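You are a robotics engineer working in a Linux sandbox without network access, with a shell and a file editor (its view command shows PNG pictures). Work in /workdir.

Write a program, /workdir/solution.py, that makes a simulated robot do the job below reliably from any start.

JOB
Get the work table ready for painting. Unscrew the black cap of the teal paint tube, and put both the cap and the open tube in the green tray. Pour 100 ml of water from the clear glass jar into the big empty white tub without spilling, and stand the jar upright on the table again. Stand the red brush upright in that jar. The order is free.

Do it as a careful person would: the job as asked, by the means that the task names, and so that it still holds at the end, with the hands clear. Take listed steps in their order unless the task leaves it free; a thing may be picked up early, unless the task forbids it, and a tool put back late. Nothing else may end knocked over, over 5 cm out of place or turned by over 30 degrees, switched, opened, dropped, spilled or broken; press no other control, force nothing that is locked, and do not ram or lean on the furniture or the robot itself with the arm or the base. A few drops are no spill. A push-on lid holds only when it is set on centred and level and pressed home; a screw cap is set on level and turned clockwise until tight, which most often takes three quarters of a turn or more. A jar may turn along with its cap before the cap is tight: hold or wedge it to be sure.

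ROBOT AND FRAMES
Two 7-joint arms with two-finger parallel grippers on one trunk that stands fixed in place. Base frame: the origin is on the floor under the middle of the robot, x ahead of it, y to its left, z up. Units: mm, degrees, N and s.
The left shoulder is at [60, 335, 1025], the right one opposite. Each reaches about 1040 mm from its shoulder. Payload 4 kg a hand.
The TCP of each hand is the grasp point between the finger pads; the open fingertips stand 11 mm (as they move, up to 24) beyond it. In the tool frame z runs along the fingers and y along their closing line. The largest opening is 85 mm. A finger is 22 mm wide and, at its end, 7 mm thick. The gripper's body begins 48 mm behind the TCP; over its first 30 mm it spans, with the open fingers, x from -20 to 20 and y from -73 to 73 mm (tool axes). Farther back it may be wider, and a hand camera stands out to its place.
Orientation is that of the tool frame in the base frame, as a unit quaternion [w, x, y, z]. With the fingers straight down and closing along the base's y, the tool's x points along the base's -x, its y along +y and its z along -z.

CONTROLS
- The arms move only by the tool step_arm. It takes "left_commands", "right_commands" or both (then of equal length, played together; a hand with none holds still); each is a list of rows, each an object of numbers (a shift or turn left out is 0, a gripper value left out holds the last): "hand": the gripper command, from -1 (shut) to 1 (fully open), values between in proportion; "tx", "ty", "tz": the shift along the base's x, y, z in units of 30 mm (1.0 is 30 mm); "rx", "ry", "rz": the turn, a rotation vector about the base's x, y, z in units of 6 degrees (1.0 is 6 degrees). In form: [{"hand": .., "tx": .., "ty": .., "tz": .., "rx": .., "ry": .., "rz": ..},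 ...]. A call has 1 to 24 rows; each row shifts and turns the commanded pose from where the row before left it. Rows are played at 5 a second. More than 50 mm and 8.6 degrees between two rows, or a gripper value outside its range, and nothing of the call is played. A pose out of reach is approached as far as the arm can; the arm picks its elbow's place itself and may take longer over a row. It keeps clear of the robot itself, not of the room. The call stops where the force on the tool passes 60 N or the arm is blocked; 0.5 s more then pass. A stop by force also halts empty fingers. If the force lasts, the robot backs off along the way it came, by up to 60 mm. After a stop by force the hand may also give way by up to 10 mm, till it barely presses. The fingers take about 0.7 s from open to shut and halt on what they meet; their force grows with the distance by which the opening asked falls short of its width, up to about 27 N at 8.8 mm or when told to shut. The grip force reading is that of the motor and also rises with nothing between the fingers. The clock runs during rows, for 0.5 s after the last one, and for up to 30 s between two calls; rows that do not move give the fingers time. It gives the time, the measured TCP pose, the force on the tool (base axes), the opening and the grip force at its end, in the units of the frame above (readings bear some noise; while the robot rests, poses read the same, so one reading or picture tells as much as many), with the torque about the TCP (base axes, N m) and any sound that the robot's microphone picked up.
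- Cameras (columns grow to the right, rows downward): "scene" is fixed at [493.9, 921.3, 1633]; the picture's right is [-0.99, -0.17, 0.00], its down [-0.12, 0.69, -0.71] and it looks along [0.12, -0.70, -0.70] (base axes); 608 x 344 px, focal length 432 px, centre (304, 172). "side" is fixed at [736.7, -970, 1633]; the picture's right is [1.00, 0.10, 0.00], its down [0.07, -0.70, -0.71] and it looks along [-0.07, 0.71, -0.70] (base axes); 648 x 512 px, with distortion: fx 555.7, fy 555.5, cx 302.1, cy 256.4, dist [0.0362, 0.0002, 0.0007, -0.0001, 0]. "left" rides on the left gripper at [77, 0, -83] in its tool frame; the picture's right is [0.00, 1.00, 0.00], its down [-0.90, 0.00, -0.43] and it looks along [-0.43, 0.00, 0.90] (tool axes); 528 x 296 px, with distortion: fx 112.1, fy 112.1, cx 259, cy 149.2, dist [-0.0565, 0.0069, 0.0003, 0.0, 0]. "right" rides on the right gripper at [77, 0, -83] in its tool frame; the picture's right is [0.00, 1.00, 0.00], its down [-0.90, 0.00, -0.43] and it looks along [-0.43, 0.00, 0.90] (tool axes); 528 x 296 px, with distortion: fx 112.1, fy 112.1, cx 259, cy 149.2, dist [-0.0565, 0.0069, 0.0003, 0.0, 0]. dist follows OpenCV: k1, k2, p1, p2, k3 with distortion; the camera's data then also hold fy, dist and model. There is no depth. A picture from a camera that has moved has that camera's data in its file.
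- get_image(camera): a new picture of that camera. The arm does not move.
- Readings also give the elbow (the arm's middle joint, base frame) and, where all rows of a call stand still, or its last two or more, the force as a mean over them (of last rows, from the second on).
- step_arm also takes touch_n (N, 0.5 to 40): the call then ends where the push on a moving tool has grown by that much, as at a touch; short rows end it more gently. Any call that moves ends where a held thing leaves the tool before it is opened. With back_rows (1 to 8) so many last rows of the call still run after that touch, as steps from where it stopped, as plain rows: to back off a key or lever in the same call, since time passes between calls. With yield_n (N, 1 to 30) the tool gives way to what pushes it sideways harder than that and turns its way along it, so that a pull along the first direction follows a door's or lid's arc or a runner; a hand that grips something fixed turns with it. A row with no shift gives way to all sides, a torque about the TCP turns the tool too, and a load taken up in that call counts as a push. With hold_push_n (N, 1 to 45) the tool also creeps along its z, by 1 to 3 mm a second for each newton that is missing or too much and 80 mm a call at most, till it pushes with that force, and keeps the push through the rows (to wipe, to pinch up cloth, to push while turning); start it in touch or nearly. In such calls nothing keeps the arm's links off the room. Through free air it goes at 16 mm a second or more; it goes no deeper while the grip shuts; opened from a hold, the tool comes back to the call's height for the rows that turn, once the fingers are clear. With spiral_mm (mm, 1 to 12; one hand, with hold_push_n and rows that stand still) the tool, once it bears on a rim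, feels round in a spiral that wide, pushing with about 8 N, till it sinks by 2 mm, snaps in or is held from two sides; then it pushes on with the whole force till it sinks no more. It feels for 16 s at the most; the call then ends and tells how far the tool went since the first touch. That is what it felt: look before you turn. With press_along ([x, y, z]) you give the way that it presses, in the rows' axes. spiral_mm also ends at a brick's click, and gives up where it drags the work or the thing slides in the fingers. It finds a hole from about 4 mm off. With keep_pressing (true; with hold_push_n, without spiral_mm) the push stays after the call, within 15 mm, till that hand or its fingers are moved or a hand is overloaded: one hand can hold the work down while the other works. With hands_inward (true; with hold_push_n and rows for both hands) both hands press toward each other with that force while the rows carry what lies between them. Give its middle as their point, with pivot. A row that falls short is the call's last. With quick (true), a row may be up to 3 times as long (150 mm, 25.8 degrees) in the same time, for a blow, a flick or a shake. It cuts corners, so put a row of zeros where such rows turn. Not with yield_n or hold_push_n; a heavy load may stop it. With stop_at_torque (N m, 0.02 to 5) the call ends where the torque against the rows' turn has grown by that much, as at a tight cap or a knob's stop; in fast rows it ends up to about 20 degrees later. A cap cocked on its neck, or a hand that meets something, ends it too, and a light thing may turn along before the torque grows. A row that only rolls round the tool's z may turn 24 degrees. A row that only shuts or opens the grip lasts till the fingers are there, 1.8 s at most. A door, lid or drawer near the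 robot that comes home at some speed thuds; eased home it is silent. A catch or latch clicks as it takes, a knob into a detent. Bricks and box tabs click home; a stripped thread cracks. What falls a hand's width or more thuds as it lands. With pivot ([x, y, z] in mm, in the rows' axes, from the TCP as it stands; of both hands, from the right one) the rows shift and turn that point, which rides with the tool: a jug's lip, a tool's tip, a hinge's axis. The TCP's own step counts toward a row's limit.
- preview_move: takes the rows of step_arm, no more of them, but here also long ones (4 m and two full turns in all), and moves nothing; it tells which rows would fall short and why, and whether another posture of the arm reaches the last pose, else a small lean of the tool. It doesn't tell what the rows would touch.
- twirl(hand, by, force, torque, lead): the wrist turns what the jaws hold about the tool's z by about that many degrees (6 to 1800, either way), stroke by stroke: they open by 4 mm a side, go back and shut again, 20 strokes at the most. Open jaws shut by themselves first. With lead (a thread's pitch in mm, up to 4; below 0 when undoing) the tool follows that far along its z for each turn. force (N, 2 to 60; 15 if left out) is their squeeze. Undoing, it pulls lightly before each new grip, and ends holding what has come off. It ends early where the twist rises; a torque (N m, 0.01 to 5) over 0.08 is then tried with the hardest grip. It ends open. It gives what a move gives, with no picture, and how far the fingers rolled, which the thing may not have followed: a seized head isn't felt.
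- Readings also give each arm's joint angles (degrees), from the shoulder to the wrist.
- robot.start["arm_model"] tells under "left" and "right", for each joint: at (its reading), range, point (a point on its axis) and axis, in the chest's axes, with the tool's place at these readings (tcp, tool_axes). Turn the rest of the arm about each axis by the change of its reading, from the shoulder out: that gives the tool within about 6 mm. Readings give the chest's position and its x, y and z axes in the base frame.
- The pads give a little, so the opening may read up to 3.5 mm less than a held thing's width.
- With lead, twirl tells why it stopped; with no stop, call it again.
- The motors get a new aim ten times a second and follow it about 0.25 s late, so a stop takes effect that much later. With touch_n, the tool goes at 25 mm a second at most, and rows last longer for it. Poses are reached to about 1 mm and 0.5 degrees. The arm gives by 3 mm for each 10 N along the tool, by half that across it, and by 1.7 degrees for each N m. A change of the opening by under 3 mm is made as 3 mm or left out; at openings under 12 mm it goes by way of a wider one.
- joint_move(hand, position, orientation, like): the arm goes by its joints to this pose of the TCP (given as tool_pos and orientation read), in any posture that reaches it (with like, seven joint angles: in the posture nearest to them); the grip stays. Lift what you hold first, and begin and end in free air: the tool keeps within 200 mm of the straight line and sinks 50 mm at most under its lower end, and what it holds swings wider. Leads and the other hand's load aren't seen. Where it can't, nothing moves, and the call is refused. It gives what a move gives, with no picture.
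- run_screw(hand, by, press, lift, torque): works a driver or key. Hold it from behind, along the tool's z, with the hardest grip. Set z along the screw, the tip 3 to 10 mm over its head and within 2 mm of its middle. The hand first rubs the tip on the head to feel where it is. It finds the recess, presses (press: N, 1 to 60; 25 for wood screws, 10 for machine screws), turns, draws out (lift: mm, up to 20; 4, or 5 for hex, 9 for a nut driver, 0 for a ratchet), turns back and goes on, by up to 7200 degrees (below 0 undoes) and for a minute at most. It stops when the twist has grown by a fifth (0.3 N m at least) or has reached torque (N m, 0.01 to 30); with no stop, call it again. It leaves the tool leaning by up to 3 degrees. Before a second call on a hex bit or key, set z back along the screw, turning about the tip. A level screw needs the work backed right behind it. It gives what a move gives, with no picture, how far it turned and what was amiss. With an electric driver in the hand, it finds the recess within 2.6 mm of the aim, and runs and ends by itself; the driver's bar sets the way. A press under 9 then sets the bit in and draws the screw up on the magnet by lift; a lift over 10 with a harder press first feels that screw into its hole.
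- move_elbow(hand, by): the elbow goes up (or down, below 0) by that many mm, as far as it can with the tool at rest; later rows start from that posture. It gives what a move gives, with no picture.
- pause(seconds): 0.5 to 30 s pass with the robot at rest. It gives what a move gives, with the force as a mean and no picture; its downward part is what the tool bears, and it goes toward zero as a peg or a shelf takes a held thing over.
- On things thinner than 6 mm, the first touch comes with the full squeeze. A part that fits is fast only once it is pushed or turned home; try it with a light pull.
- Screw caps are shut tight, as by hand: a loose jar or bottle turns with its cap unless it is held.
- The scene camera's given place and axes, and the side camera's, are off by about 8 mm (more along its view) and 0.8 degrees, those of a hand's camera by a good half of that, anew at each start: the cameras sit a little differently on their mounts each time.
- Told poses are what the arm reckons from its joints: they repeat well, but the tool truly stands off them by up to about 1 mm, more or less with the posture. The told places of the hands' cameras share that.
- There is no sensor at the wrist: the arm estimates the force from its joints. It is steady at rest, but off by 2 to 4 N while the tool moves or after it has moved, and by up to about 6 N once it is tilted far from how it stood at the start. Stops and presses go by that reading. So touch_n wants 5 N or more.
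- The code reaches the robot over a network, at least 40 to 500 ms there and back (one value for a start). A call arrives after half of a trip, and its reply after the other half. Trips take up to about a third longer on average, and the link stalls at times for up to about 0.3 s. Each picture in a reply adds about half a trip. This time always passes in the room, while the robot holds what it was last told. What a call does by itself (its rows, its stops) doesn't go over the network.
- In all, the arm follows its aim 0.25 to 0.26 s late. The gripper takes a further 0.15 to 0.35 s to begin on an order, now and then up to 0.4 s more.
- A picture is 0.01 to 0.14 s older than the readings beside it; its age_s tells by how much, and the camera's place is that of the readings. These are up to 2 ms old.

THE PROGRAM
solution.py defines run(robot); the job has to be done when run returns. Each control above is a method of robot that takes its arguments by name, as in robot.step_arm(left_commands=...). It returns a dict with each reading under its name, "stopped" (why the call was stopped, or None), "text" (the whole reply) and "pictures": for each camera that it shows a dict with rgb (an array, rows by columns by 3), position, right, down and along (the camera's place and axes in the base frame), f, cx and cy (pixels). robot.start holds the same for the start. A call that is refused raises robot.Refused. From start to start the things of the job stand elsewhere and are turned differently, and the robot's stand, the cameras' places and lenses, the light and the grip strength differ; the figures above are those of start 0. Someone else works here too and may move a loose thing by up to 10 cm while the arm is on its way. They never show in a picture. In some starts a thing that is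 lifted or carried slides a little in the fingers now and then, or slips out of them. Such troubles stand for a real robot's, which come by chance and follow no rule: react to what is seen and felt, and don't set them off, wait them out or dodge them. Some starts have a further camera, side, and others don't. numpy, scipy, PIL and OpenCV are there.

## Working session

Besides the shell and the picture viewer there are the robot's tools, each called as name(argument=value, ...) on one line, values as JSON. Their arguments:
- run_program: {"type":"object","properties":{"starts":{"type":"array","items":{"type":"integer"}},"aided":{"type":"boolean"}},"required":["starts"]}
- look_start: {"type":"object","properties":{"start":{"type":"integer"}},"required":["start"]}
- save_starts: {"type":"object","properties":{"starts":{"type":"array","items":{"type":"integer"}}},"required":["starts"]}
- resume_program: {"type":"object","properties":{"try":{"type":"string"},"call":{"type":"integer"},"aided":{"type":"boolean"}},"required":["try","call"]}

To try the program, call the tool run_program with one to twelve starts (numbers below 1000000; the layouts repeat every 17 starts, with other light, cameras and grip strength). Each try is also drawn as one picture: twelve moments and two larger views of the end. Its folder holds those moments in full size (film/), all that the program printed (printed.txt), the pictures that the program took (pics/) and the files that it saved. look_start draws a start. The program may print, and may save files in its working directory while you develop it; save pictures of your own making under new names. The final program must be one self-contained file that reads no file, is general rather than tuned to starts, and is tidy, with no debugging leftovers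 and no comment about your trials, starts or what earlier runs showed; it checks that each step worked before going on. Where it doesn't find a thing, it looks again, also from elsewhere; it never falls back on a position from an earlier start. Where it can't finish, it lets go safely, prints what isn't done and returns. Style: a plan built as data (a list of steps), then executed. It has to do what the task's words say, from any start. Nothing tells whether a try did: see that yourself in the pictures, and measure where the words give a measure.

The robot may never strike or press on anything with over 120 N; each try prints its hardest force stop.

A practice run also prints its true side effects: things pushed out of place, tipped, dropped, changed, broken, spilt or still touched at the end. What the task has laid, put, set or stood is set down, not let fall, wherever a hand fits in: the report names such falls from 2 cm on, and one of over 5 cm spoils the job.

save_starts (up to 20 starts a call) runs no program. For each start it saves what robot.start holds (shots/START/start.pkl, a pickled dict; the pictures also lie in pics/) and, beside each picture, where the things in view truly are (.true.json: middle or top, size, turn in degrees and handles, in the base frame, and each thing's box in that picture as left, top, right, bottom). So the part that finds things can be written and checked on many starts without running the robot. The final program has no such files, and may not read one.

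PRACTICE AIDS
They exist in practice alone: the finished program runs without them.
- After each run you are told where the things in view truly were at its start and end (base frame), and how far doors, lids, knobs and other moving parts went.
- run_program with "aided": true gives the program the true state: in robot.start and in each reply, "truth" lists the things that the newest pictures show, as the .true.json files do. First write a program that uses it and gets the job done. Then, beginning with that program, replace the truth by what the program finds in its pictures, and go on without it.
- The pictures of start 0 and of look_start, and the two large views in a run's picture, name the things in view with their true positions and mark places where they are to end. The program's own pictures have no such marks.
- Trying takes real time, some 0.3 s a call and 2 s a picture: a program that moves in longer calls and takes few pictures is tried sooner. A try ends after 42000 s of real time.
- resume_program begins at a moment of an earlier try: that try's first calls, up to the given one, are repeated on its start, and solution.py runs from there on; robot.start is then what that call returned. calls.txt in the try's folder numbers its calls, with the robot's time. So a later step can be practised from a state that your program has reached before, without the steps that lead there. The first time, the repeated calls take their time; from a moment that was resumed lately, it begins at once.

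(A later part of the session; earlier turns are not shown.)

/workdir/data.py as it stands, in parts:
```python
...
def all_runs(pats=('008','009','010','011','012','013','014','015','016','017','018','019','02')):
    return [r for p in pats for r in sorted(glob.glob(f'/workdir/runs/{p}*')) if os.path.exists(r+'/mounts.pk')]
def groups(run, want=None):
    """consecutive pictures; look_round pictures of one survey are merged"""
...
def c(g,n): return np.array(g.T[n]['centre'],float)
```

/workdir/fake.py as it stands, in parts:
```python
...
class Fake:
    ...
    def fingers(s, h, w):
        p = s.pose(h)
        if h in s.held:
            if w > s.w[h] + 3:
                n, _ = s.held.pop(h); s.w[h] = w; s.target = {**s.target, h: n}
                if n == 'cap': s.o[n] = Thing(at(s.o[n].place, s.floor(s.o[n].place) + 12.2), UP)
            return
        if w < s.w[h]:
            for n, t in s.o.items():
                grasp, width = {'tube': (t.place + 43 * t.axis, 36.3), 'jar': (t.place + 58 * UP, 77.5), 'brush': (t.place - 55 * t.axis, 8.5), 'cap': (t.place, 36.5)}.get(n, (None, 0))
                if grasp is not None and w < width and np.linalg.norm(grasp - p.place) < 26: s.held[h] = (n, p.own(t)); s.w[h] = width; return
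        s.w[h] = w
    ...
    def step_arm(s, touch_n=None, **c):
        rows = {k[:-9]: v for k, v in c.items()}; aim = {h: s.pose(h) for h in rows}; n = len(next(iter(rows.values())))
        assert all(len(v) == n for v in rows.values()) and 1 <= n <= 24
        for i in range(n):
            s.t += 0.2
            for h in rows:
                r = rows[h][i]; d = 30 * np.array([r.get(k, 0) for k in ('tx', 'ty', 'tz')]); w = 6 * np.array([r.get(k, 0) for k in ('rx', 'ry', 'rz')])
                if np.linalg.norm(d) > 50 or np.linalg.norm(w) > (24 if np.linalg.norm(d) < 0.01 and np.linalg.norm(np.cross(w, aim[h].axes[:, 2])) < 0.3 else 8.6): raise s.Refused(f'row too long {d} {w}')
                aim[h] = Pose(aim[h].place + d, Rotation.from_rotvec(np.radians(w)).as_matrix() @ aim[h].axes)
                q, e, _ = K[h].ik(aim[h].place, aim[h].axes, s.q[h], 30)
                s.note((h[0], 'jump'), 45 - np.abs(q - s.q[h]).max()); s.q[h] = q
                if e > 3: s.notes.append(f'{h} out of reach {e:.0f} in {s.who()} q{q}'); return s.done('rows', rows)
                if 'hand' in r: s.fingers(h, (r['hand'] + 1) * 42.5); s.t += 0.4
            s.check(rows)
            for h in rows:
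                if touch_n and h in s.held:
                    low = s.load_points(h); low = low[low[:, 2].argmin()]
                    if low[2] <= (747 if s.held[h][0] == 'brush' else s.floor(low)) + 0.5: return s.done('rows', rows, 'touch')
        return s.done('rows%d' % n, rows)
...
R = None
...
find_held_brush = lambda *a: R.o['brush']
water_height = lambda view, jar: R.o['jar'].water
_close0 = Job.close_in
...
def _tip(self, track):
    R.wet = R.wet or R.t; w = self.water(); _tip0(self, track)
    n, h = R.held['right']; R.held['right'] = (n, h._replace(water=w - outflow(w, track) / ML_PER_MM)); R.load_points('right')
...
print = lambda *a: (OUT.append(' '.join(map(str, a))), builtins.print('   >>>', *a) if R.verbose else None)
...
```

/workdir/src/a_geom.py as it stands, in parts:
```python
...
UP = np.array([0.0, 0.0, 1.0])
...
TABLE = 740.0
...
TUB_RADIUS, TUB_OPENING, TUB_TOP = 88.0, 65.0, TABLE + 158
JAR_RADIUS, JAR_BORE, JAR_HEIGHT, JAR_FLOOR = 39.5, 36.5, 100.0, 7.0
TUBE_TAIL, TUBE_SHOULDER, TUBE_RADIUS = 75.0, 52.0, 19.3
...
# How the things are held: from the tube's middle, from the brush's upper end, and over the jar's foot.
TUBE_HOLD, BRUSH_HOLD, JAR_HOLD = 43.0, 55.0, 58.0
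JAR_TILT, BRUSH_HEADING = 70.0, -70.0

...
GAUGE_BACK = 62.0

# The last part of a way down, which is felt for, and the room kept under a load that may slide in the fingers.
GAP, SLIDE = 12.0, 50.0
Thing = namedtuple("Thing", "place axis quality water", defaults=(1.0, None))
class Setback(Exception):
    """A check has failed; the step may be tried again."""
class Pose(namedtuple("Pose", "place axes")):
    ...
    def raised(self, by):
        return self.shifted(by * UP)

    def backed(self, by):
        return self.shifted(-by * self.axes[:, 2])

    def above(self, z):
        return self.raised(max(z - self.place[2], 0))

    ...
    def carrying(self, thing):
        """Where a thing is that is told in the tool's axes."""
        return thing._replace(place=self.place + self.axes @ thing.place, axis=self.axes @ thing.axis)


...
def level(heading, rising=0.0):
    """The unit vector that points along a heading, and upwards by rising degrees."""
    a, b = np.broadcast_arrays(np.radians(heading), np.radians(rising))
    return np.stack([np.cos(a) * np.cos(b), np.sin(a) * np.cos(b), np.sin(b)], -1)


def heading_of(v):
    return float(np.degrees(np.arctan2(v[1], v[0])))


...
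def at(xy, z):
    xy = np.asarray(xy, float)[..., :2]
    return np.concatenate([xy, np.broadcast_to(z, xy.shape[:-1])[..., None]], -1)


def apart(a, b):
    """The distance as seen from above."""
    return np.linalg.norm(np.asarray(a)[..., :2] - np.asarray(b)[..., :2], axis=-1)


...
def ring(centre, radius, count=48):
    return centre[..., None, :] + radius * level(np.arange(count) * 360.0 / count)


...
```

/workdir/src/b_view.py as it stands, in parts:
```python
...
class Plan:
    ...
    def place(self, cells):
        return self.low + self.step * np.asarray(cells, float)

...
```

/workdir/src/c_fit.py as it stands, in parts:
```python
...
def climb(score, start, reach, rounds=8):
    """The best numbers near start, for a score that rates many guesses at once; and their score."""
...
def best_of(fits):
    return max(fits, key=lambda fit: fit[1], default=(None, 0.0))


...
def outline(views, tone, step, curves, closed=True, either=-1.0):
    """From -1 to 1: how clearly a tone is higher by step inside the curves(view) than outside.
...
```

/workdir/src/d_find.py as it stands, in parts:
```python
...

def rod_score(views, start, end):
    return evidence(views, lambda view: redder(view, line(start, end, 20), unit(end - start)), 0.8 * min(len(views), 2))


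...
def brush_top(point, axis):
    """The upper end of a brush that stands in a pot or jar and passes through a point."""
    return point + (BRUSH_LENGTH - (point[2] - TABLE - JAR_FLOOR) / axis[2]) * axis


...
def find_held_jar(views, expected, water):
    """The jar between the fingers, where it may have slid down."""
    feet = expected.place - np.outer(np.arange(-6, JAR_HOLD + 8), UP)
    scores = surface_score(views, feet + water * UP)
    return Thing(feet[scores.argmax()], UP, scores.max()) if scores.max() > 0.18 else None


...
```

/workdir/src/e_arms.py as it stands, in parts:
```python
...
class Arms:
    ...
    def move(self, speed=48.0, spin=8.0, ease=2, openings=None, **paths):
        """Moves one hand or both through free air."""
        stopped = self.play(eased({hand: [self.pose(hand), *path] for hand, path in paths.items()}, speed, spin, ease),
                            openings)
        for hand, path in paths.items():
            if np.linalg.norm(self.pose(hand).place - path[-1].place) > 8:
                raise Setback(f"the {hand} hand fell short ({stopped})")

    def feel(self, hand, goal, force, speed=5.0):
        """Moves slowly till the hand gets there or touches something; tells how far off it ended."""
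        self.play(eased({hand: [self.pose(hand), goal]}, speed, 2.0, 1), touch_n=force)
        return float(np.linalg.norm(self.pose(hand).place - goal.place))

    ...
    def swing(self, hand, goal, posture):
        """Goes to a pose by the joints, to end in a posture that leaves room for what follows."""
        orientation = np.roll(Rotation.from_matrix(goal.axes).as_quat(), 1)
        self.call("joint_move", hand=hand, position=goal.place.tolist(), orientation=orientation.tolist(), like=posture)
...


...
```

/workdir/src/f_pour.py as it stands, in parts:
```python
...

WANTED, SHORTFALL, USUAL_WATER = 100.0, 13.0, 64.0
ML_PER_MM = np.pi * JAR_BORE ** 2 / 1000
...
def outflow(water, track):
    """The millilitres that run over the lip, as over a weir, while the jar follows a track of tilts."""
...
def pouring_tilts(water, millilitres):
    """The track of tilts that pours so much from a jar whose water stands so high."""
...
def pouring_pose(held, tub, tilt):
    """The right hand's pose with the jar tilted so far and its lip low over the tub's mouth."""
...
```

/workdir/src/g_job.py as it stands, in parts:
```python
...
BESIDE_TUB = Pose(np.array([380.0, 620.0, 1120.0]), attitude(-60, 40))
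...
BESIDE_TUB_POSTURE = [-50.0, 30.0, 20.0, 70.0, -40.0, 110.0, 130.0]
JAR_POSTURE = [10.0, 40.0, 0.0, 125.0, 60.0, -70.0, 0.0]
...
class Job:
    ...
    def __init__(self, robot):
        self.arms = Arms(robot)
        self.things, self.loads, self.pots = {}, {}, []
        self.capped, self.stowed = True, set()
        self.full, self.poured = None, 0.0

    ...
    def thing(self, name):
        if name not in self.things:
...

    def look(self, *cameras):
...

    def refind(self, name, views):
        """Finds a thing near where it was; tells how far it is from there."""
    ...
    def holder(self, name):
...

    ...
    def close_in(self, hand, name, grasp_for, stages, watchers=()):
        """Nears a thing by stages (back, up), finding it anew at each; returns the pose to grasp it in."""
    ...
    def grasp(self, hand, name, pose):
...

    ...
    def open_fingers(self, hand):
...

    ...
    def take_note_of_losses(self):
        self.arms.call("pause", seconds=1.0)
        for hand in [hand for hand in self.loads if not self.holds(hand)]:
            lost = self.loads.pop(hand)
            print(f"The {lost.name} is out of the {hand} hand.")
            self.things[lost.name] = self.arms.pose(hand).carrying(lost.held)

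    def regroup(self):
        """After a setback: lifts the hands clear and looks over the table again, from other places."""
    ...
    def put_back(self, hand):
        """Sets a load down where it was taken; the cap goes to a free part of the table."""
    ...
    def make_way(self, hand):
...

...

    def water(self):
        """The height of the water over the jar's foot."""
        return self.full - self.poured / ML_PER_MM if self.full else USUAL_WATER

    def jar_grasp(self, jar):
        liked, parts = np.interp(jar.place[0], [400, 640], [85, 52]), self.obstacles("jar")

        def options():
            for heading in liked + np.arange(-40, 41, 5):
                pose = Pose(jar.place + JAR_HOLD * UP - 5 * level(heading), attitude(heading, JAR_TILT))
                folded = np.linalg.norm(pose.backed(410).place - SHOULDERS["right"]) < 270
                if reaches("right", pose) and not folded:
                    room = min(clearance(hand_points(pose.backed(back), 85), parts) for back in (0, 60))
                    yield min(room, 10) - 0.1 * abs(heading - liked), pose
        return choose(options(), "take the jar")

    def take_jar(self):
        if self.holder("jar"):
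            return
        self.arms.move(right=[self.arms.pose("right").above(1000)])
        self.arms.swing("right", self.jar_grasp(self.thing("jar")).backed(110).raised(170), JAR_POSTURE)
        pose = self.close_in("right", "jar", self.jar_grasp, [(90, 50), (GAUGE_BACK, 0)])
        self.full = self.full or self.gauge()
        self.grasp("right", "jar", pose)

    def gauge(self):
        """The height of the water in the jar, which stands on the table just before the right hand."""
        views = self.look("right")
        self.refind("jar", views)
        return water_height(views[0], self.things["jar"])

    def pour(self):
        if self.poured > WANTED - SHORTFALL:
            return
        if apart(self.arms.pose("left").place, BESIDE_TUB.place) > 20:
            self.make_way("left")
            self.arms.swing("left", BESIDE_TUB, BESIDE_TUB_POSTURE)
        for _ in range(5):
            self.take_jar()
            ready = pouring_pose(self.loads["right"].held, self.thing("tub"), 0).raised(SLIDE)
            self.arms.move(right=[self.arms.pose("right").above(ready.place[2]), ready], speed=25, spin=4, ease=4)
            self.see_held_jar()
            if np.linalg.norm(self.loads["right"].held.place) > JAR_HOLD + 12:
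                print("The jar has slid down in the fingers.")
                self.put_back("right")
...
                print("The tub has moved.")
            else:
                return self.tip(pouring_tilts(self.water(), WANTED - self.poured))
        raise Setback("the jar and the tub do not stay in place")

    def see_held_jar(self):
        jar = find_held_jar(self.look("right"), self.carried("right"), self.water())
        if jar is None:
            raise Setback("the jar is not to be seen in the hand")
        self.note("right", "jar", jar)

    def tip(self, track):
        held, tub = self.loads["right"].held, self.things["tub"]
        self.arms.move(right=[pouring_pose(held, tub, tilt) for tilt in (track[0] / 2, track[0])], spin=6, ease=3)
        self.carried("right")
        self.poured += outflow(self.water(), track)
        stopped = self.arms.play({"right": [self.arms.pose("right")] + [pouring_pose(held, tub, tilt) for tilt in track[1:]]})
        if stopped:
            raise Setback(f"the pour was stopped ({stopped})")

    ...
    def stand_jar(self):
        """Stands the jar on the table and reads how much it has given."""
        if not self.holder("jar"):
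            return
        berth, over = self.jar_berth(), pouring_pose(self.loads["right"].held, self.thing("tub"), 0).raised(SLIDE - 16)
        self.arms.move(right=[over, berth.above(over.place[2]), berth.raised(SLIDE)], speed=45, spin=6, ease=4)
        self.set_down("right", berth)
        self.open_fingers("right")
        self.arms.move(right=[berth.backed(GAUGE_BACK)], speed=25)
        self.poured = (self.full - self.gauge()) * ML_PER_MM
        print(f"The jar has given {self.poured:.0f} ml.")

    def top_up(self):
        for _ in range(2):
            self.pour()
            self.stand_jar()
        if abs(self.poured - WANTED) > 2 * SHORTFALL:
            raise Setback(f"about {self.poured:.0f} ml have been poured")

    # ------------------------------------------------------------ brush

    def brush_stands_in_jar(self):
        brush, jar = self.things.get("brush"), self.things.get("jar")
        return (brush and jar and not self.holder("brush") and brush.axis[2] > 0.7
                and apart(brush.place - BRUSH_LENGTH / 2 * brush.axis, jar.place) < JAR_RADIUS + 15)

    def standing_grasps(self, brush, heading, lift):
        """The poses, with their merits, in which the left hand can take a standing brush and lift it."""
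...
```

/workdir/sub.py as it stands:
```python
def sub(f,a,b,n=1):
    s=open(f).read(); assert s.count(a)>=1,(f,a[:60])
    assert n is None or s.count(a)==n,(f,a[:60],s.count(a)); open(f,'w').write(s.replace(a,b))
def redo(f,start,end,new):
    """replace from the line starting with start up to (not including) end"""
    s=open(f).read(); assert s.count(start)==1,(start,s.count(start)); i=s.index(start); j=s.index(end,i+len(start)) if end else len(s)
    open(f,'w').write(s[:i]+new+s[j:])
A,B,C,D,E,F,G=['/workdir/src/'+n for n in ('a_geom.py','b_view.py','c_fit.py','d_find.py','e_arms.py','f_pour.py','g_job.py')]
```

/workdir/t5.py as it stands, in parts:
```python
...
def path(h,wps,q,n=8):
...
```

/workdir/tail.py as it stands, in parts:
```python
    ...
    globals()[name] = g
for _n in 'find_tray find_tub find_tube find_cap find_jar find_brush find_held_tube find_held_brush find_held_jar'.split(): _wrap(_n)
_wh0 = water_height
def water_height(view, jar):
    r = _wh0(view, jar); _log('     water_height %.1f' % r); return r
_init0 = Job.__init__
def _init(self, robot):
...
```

```bash
cd /workdir && cat > ed3.py <<'EOF'
from sub import *
sub(A,'39.5, 36.5, 100.0, 7.0','39.5, 36.5, 100.0, 3.5')
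sub(A,'43.0, 55.0, 58.0','43.0, 55.0, 42.0')
sub(A,"# How far the hand stands back from its hold on the jar to read the water's height.\nGAUGE_BACK = 62.0\n","# How far over its hold on the jar the hand stands to read the water's height.\nGAUGE_RISE = 16.0\n")
sub(D,'(point[2] - TABLE - JAR_FLOOR)','(point[2] - TABLE - 6)')
redo(D,'def water_height(','def rod_score','''def gauge_jar(views, jar):
    """The jar from close by; the water's height is measured down from the rim, so that the camera's errors cancel."""
    def surface(g):
        return outline(views, "blue", 0.25, lambda view: ring(at(g, TABLE + g[:, 2]), JAR_BORE, 96))

    def far_rim(view):
        return rims[:, None] + JAR_RADIUS * level(heading_of(g - view.place) + np.linspace(-75, 75, 48))

    g, _ = best_of(climb(surface, [*jar.place[:2], water], [3, 3, 3], 2) for water in np.arange(15, JAR_HEIGHT - 5, 6))
    g, quality = climb(surface, g, [1.5, 1.5, 2])
    rims = at(g, TABLE + JAR_HEIGHT) + np.outer(np.arange(-5, 5, 0.1), UP)
    rim = rims[outline(views, "green", 0.12, far_rim, closed=False).argmax()]
    return Thing(at(g, TABLE), UP, quality, g[2] + TABLE + JAR_HEIGHT - rim[2]) if quality > 0.2 else None


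''')
sub(F,'100.0, 13.0, 64.0','100.0, 10.0, 63.0')
sub(G,'self.full, self.poured = None, 0.0','self.full, self.water = None, USUAL_WATER')
redo(G,'    def water(self):','    def jar_grasp','''    def poured(self):
        return (self.full - self.water) * ML_PER_MM if self.full else 0.0

''')
redo(G,'    def take_jar(self):','    def see_held_jar','''    def take_jar(self):
        self.arms.move(right=[self.arms.pose("right").above(1000)])
        self.arms.swing("right", self.jar_grasp(self.thing("jar")).backed(110).raised(186), JAR_POSTURE)
        pose = self.close_in("right", "jar", self.jar_grasp, [(90, 50 + GAUGE_RISE), (62, GAUGE_RISE)])
        self.gauge(pose, (30, 0))
        self.grasp("right", "jar", pose)

    def gauge(self, pose, backs):
        """Reads the water's height from two places, with the open fingers round the standing jar."""
        views = []
        for back in backs:
            if self.arms.feel("right", pose.backed(back).raised(GAUGE_RISE), 10) > 5:
                raise Setback("the right hand met something beside the jar")
            views += self.look("right")
        jar = gauge_jar(views, self.things["jar"])
        if jar is None:
            raise Setback("the water is not to be seen in the jar")
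        self.things["jar"], self.water, self.full = jar, jar.water, self.full or jar.water

    def pour(self):
        if apart(self.arms.pose("left").place, BESIDE_TUB.place) > 20:
            self.make_way("left")
            self.arms.swing("left", BESIDE_TUB, BESIDE_TUB_POSTURE)
        for _ in range(5):
            if not self.holder("jar"):
                self.take_jar()
            if self.poured() > WANTED - SHORTFALL:
                return
            ready = pouring_pose(self.loads["right"].held, self.thing("tub"), 0).raised(SLIDE)
            self.arms.move(right=[self.arms.pose("right").above(ready.place[2]), ready], speed=42, spin=6, ease=4)
            self.see_held_jar()
            if np.linalg.norm(self.loads["right"].held.place) > JAR_HOLD + 20:
                print("The jar has slid down in the fingers.")
                self.put_back("right")
            elif self.refind("tub", self.look("left")) > 12:
                print("The tub has moved.")
            else:
                return self.tip(pouring_tilts(self.water, WANTED - self.poured()))
        raise Setback("the jar and the tub do not stay in place")

''')
sub(G,'self.poured += outflow(self.water(), track)','self.water -= outflow(self.water, track) / ML_PER_MM')
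redo(G,'''        self.arms.move(right=[berth.backed(GAUGE_BACK)]''','''    # ------------------------------------------------------------ brush''','''        self.gauge(berth, (0, 30))
        print(f"The jar has given {self.poured():.0f} ml.")

    def top_up(self):
        for _ in range(2):
            if self.poured() < WANTED - SHORTFALL:
                self.pour()
            self.stand_jar()

''')
sub(G,'self.water()','self.water',None)
sub(G,'''            self.things[lost.name] = self.arms.pose(hand).carrying(lost.held)
''','''            self.things[lost.name] = self.arms.pose(hand).carrying(lost.held)
            self.open_fingers(hand)
''')
sub(E,'''            if np.linalg.norm(self.pose(hand).place - path[-1].place) > 8:
''','''            if np.linalg.norm(self.pose(hand).place - path[-1].place) > 8 or "left the tool" in (stopped or ""):
''')
sub(D,'np.arange(-6, JAR_HOLD + 8)','np.arange(-6, JAR_HEIGHT - JAR_HOLD + 10)')
sub('fake.py',"water_height = lambda view, jar: R.o['jar'].water","gauge_jar = lambda views, jar: R.o['jar']")
sub('fake.py',"w = self.water();","w = self.water;")
sub('fake.py',"(t.place + 58 * UP, 77.5)","(t.place + 42 * UP, 77.5)")
sub('fake.py',"if low[2] <= (747 if","if low[2] <= (743.5 if")
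redo('tail.py','_wh0 = water_height','_init0 =','')
sub('tail.py'," find_held_jar'"," find_held_jar gauge_jar'")
EOF
python3 ed3.py && cat > e19.py <<'EOF'
from data import *
for r in all_runs(('013',)):
    gs=groups(r); L=[g for g in gs if g.who=='look'][-8:]
    if len(L)<8 or '79' in r or '78' in r: continue
    vs=[views(g)[-1] for g in L]; j=c(L[0],'jar'); t0=time.time()
    a=gauge_jar([vs[3],vs[5]],Thing(at(j,740)+[2,-2,0],UP)); t1=time.time()-t0
    print(r[-2:],a.place-at(j,740),'q%.2f w%.1f %.2fs'%(a.quality,a.water,t1))
EOF
python3 e19.py; python3 fake.py 2>&1 | cut -c1-200 | sed -E 's/ l-hand.tray:.@open_fingers<put_in_tray//'
```

```text
64 [0.34 0.95 0.  ] q0.34 w62.6 0.15s
74 [ 0.32 -3.07  0.  ] q0.32 w63.5 0.16s
75 [0.41 0.11 0.  ] q0.33 w63.3 0.15s
76 [-0.17  2.51  0.  ] q0.30 w62.8 0.15s
77 [1.05 2.01 0.  ] q0.33 w62.9 0.15s
80 [-1.02 -1.29  0.  ] q0.32 w63.9 0.16s
81 [1.26 1.95 0.  ] q0.34 w62.5 0.16s
82 [ 0.04 -2.29  0.  ] q0.36 w63.1 0.15s
83 [ 1.26 -1.24  0.  ] q0.41 w62.7 0.14s
84 [1.43 0.72 0.  ] q0.31 w63.4 0.25s
L0 t173 wet47 The job is done. 
L1 t171 wet46 The job is done. 
L2 t171 wet46 The job is done. 
L3 t174 wet47 The job is done.  l/jump:8@lower_brush<stand_brush
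L4 t170 wet45 The job is done.  
L5 t173 wet46 The job is done.  
L6 t170 wet46 The job is done. 
L7 t173 wet46 The job is done. 
L8 t172 wet46 The job is done. 
L9 t173 wet46 The job is done.  l/jump:1@lower_brush<stand_brush
L10 t171 wet46 The job is done.  l/jump:3@lower_brush<stand_brush
L11 t172 wet46 The job is done.  l/jump:7@lower_brush<stand_brush
L12 t172 wet46 The job is done.  l/jump:6@lower_brush<stand_brush
L13 t175 wet47 The job is done.  
L14 t172 wet46 The job is done. 
L15 t174 wet46 The job is done.  l/jump:3@lower_brush<stand_brush
L16 t173 wet46 The job is done. 
```

```bash
cd /workdir && ls && wc -l src/*.py && cat build.sh
```

```text
__pycache__
base0.py
build.sh
crops.py
data.py
dev.py
dry.py
e1.py
e10.py
e11.py
e12.py
e13.py
e14.py
e15.py
e16.py
e17.py
e18.py
e19.py
e2.py
e3.py
e4.py
e5.py
e6.py
e7.py
e8.py
e9.py
ed1.py
ed2.py
ed3.py
ev.py
evs.sh
exp1.py
fake.py
fk.py
kin.py
layouts.pk
lg.py
lg2.py
mont.py
pics
plot.py
runs
shots
solution.py
src
src_bak1
src_bak2
src_bak3
src_bak4
start0
sub.py
t1.py
t2.py
t3.py
t4.py
t5.py
t6.py
t7.py
t8.py
tail.py
truth.py
v
  137 src/a_geom.py
  224 src/b_view.py
   85 src/c_fit.py
  280 src/d_find.py
  139 src/e_arms.py
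   48 src/f_pour.py
  630 src/g_job.py
 1543 total
#!/bin/bash
# usage: build.sh [extra files...]
cd /workdir && cat src/*.py "$@" > solution.py && python3 -m py_compile solution.py && wc -l solution.py
```

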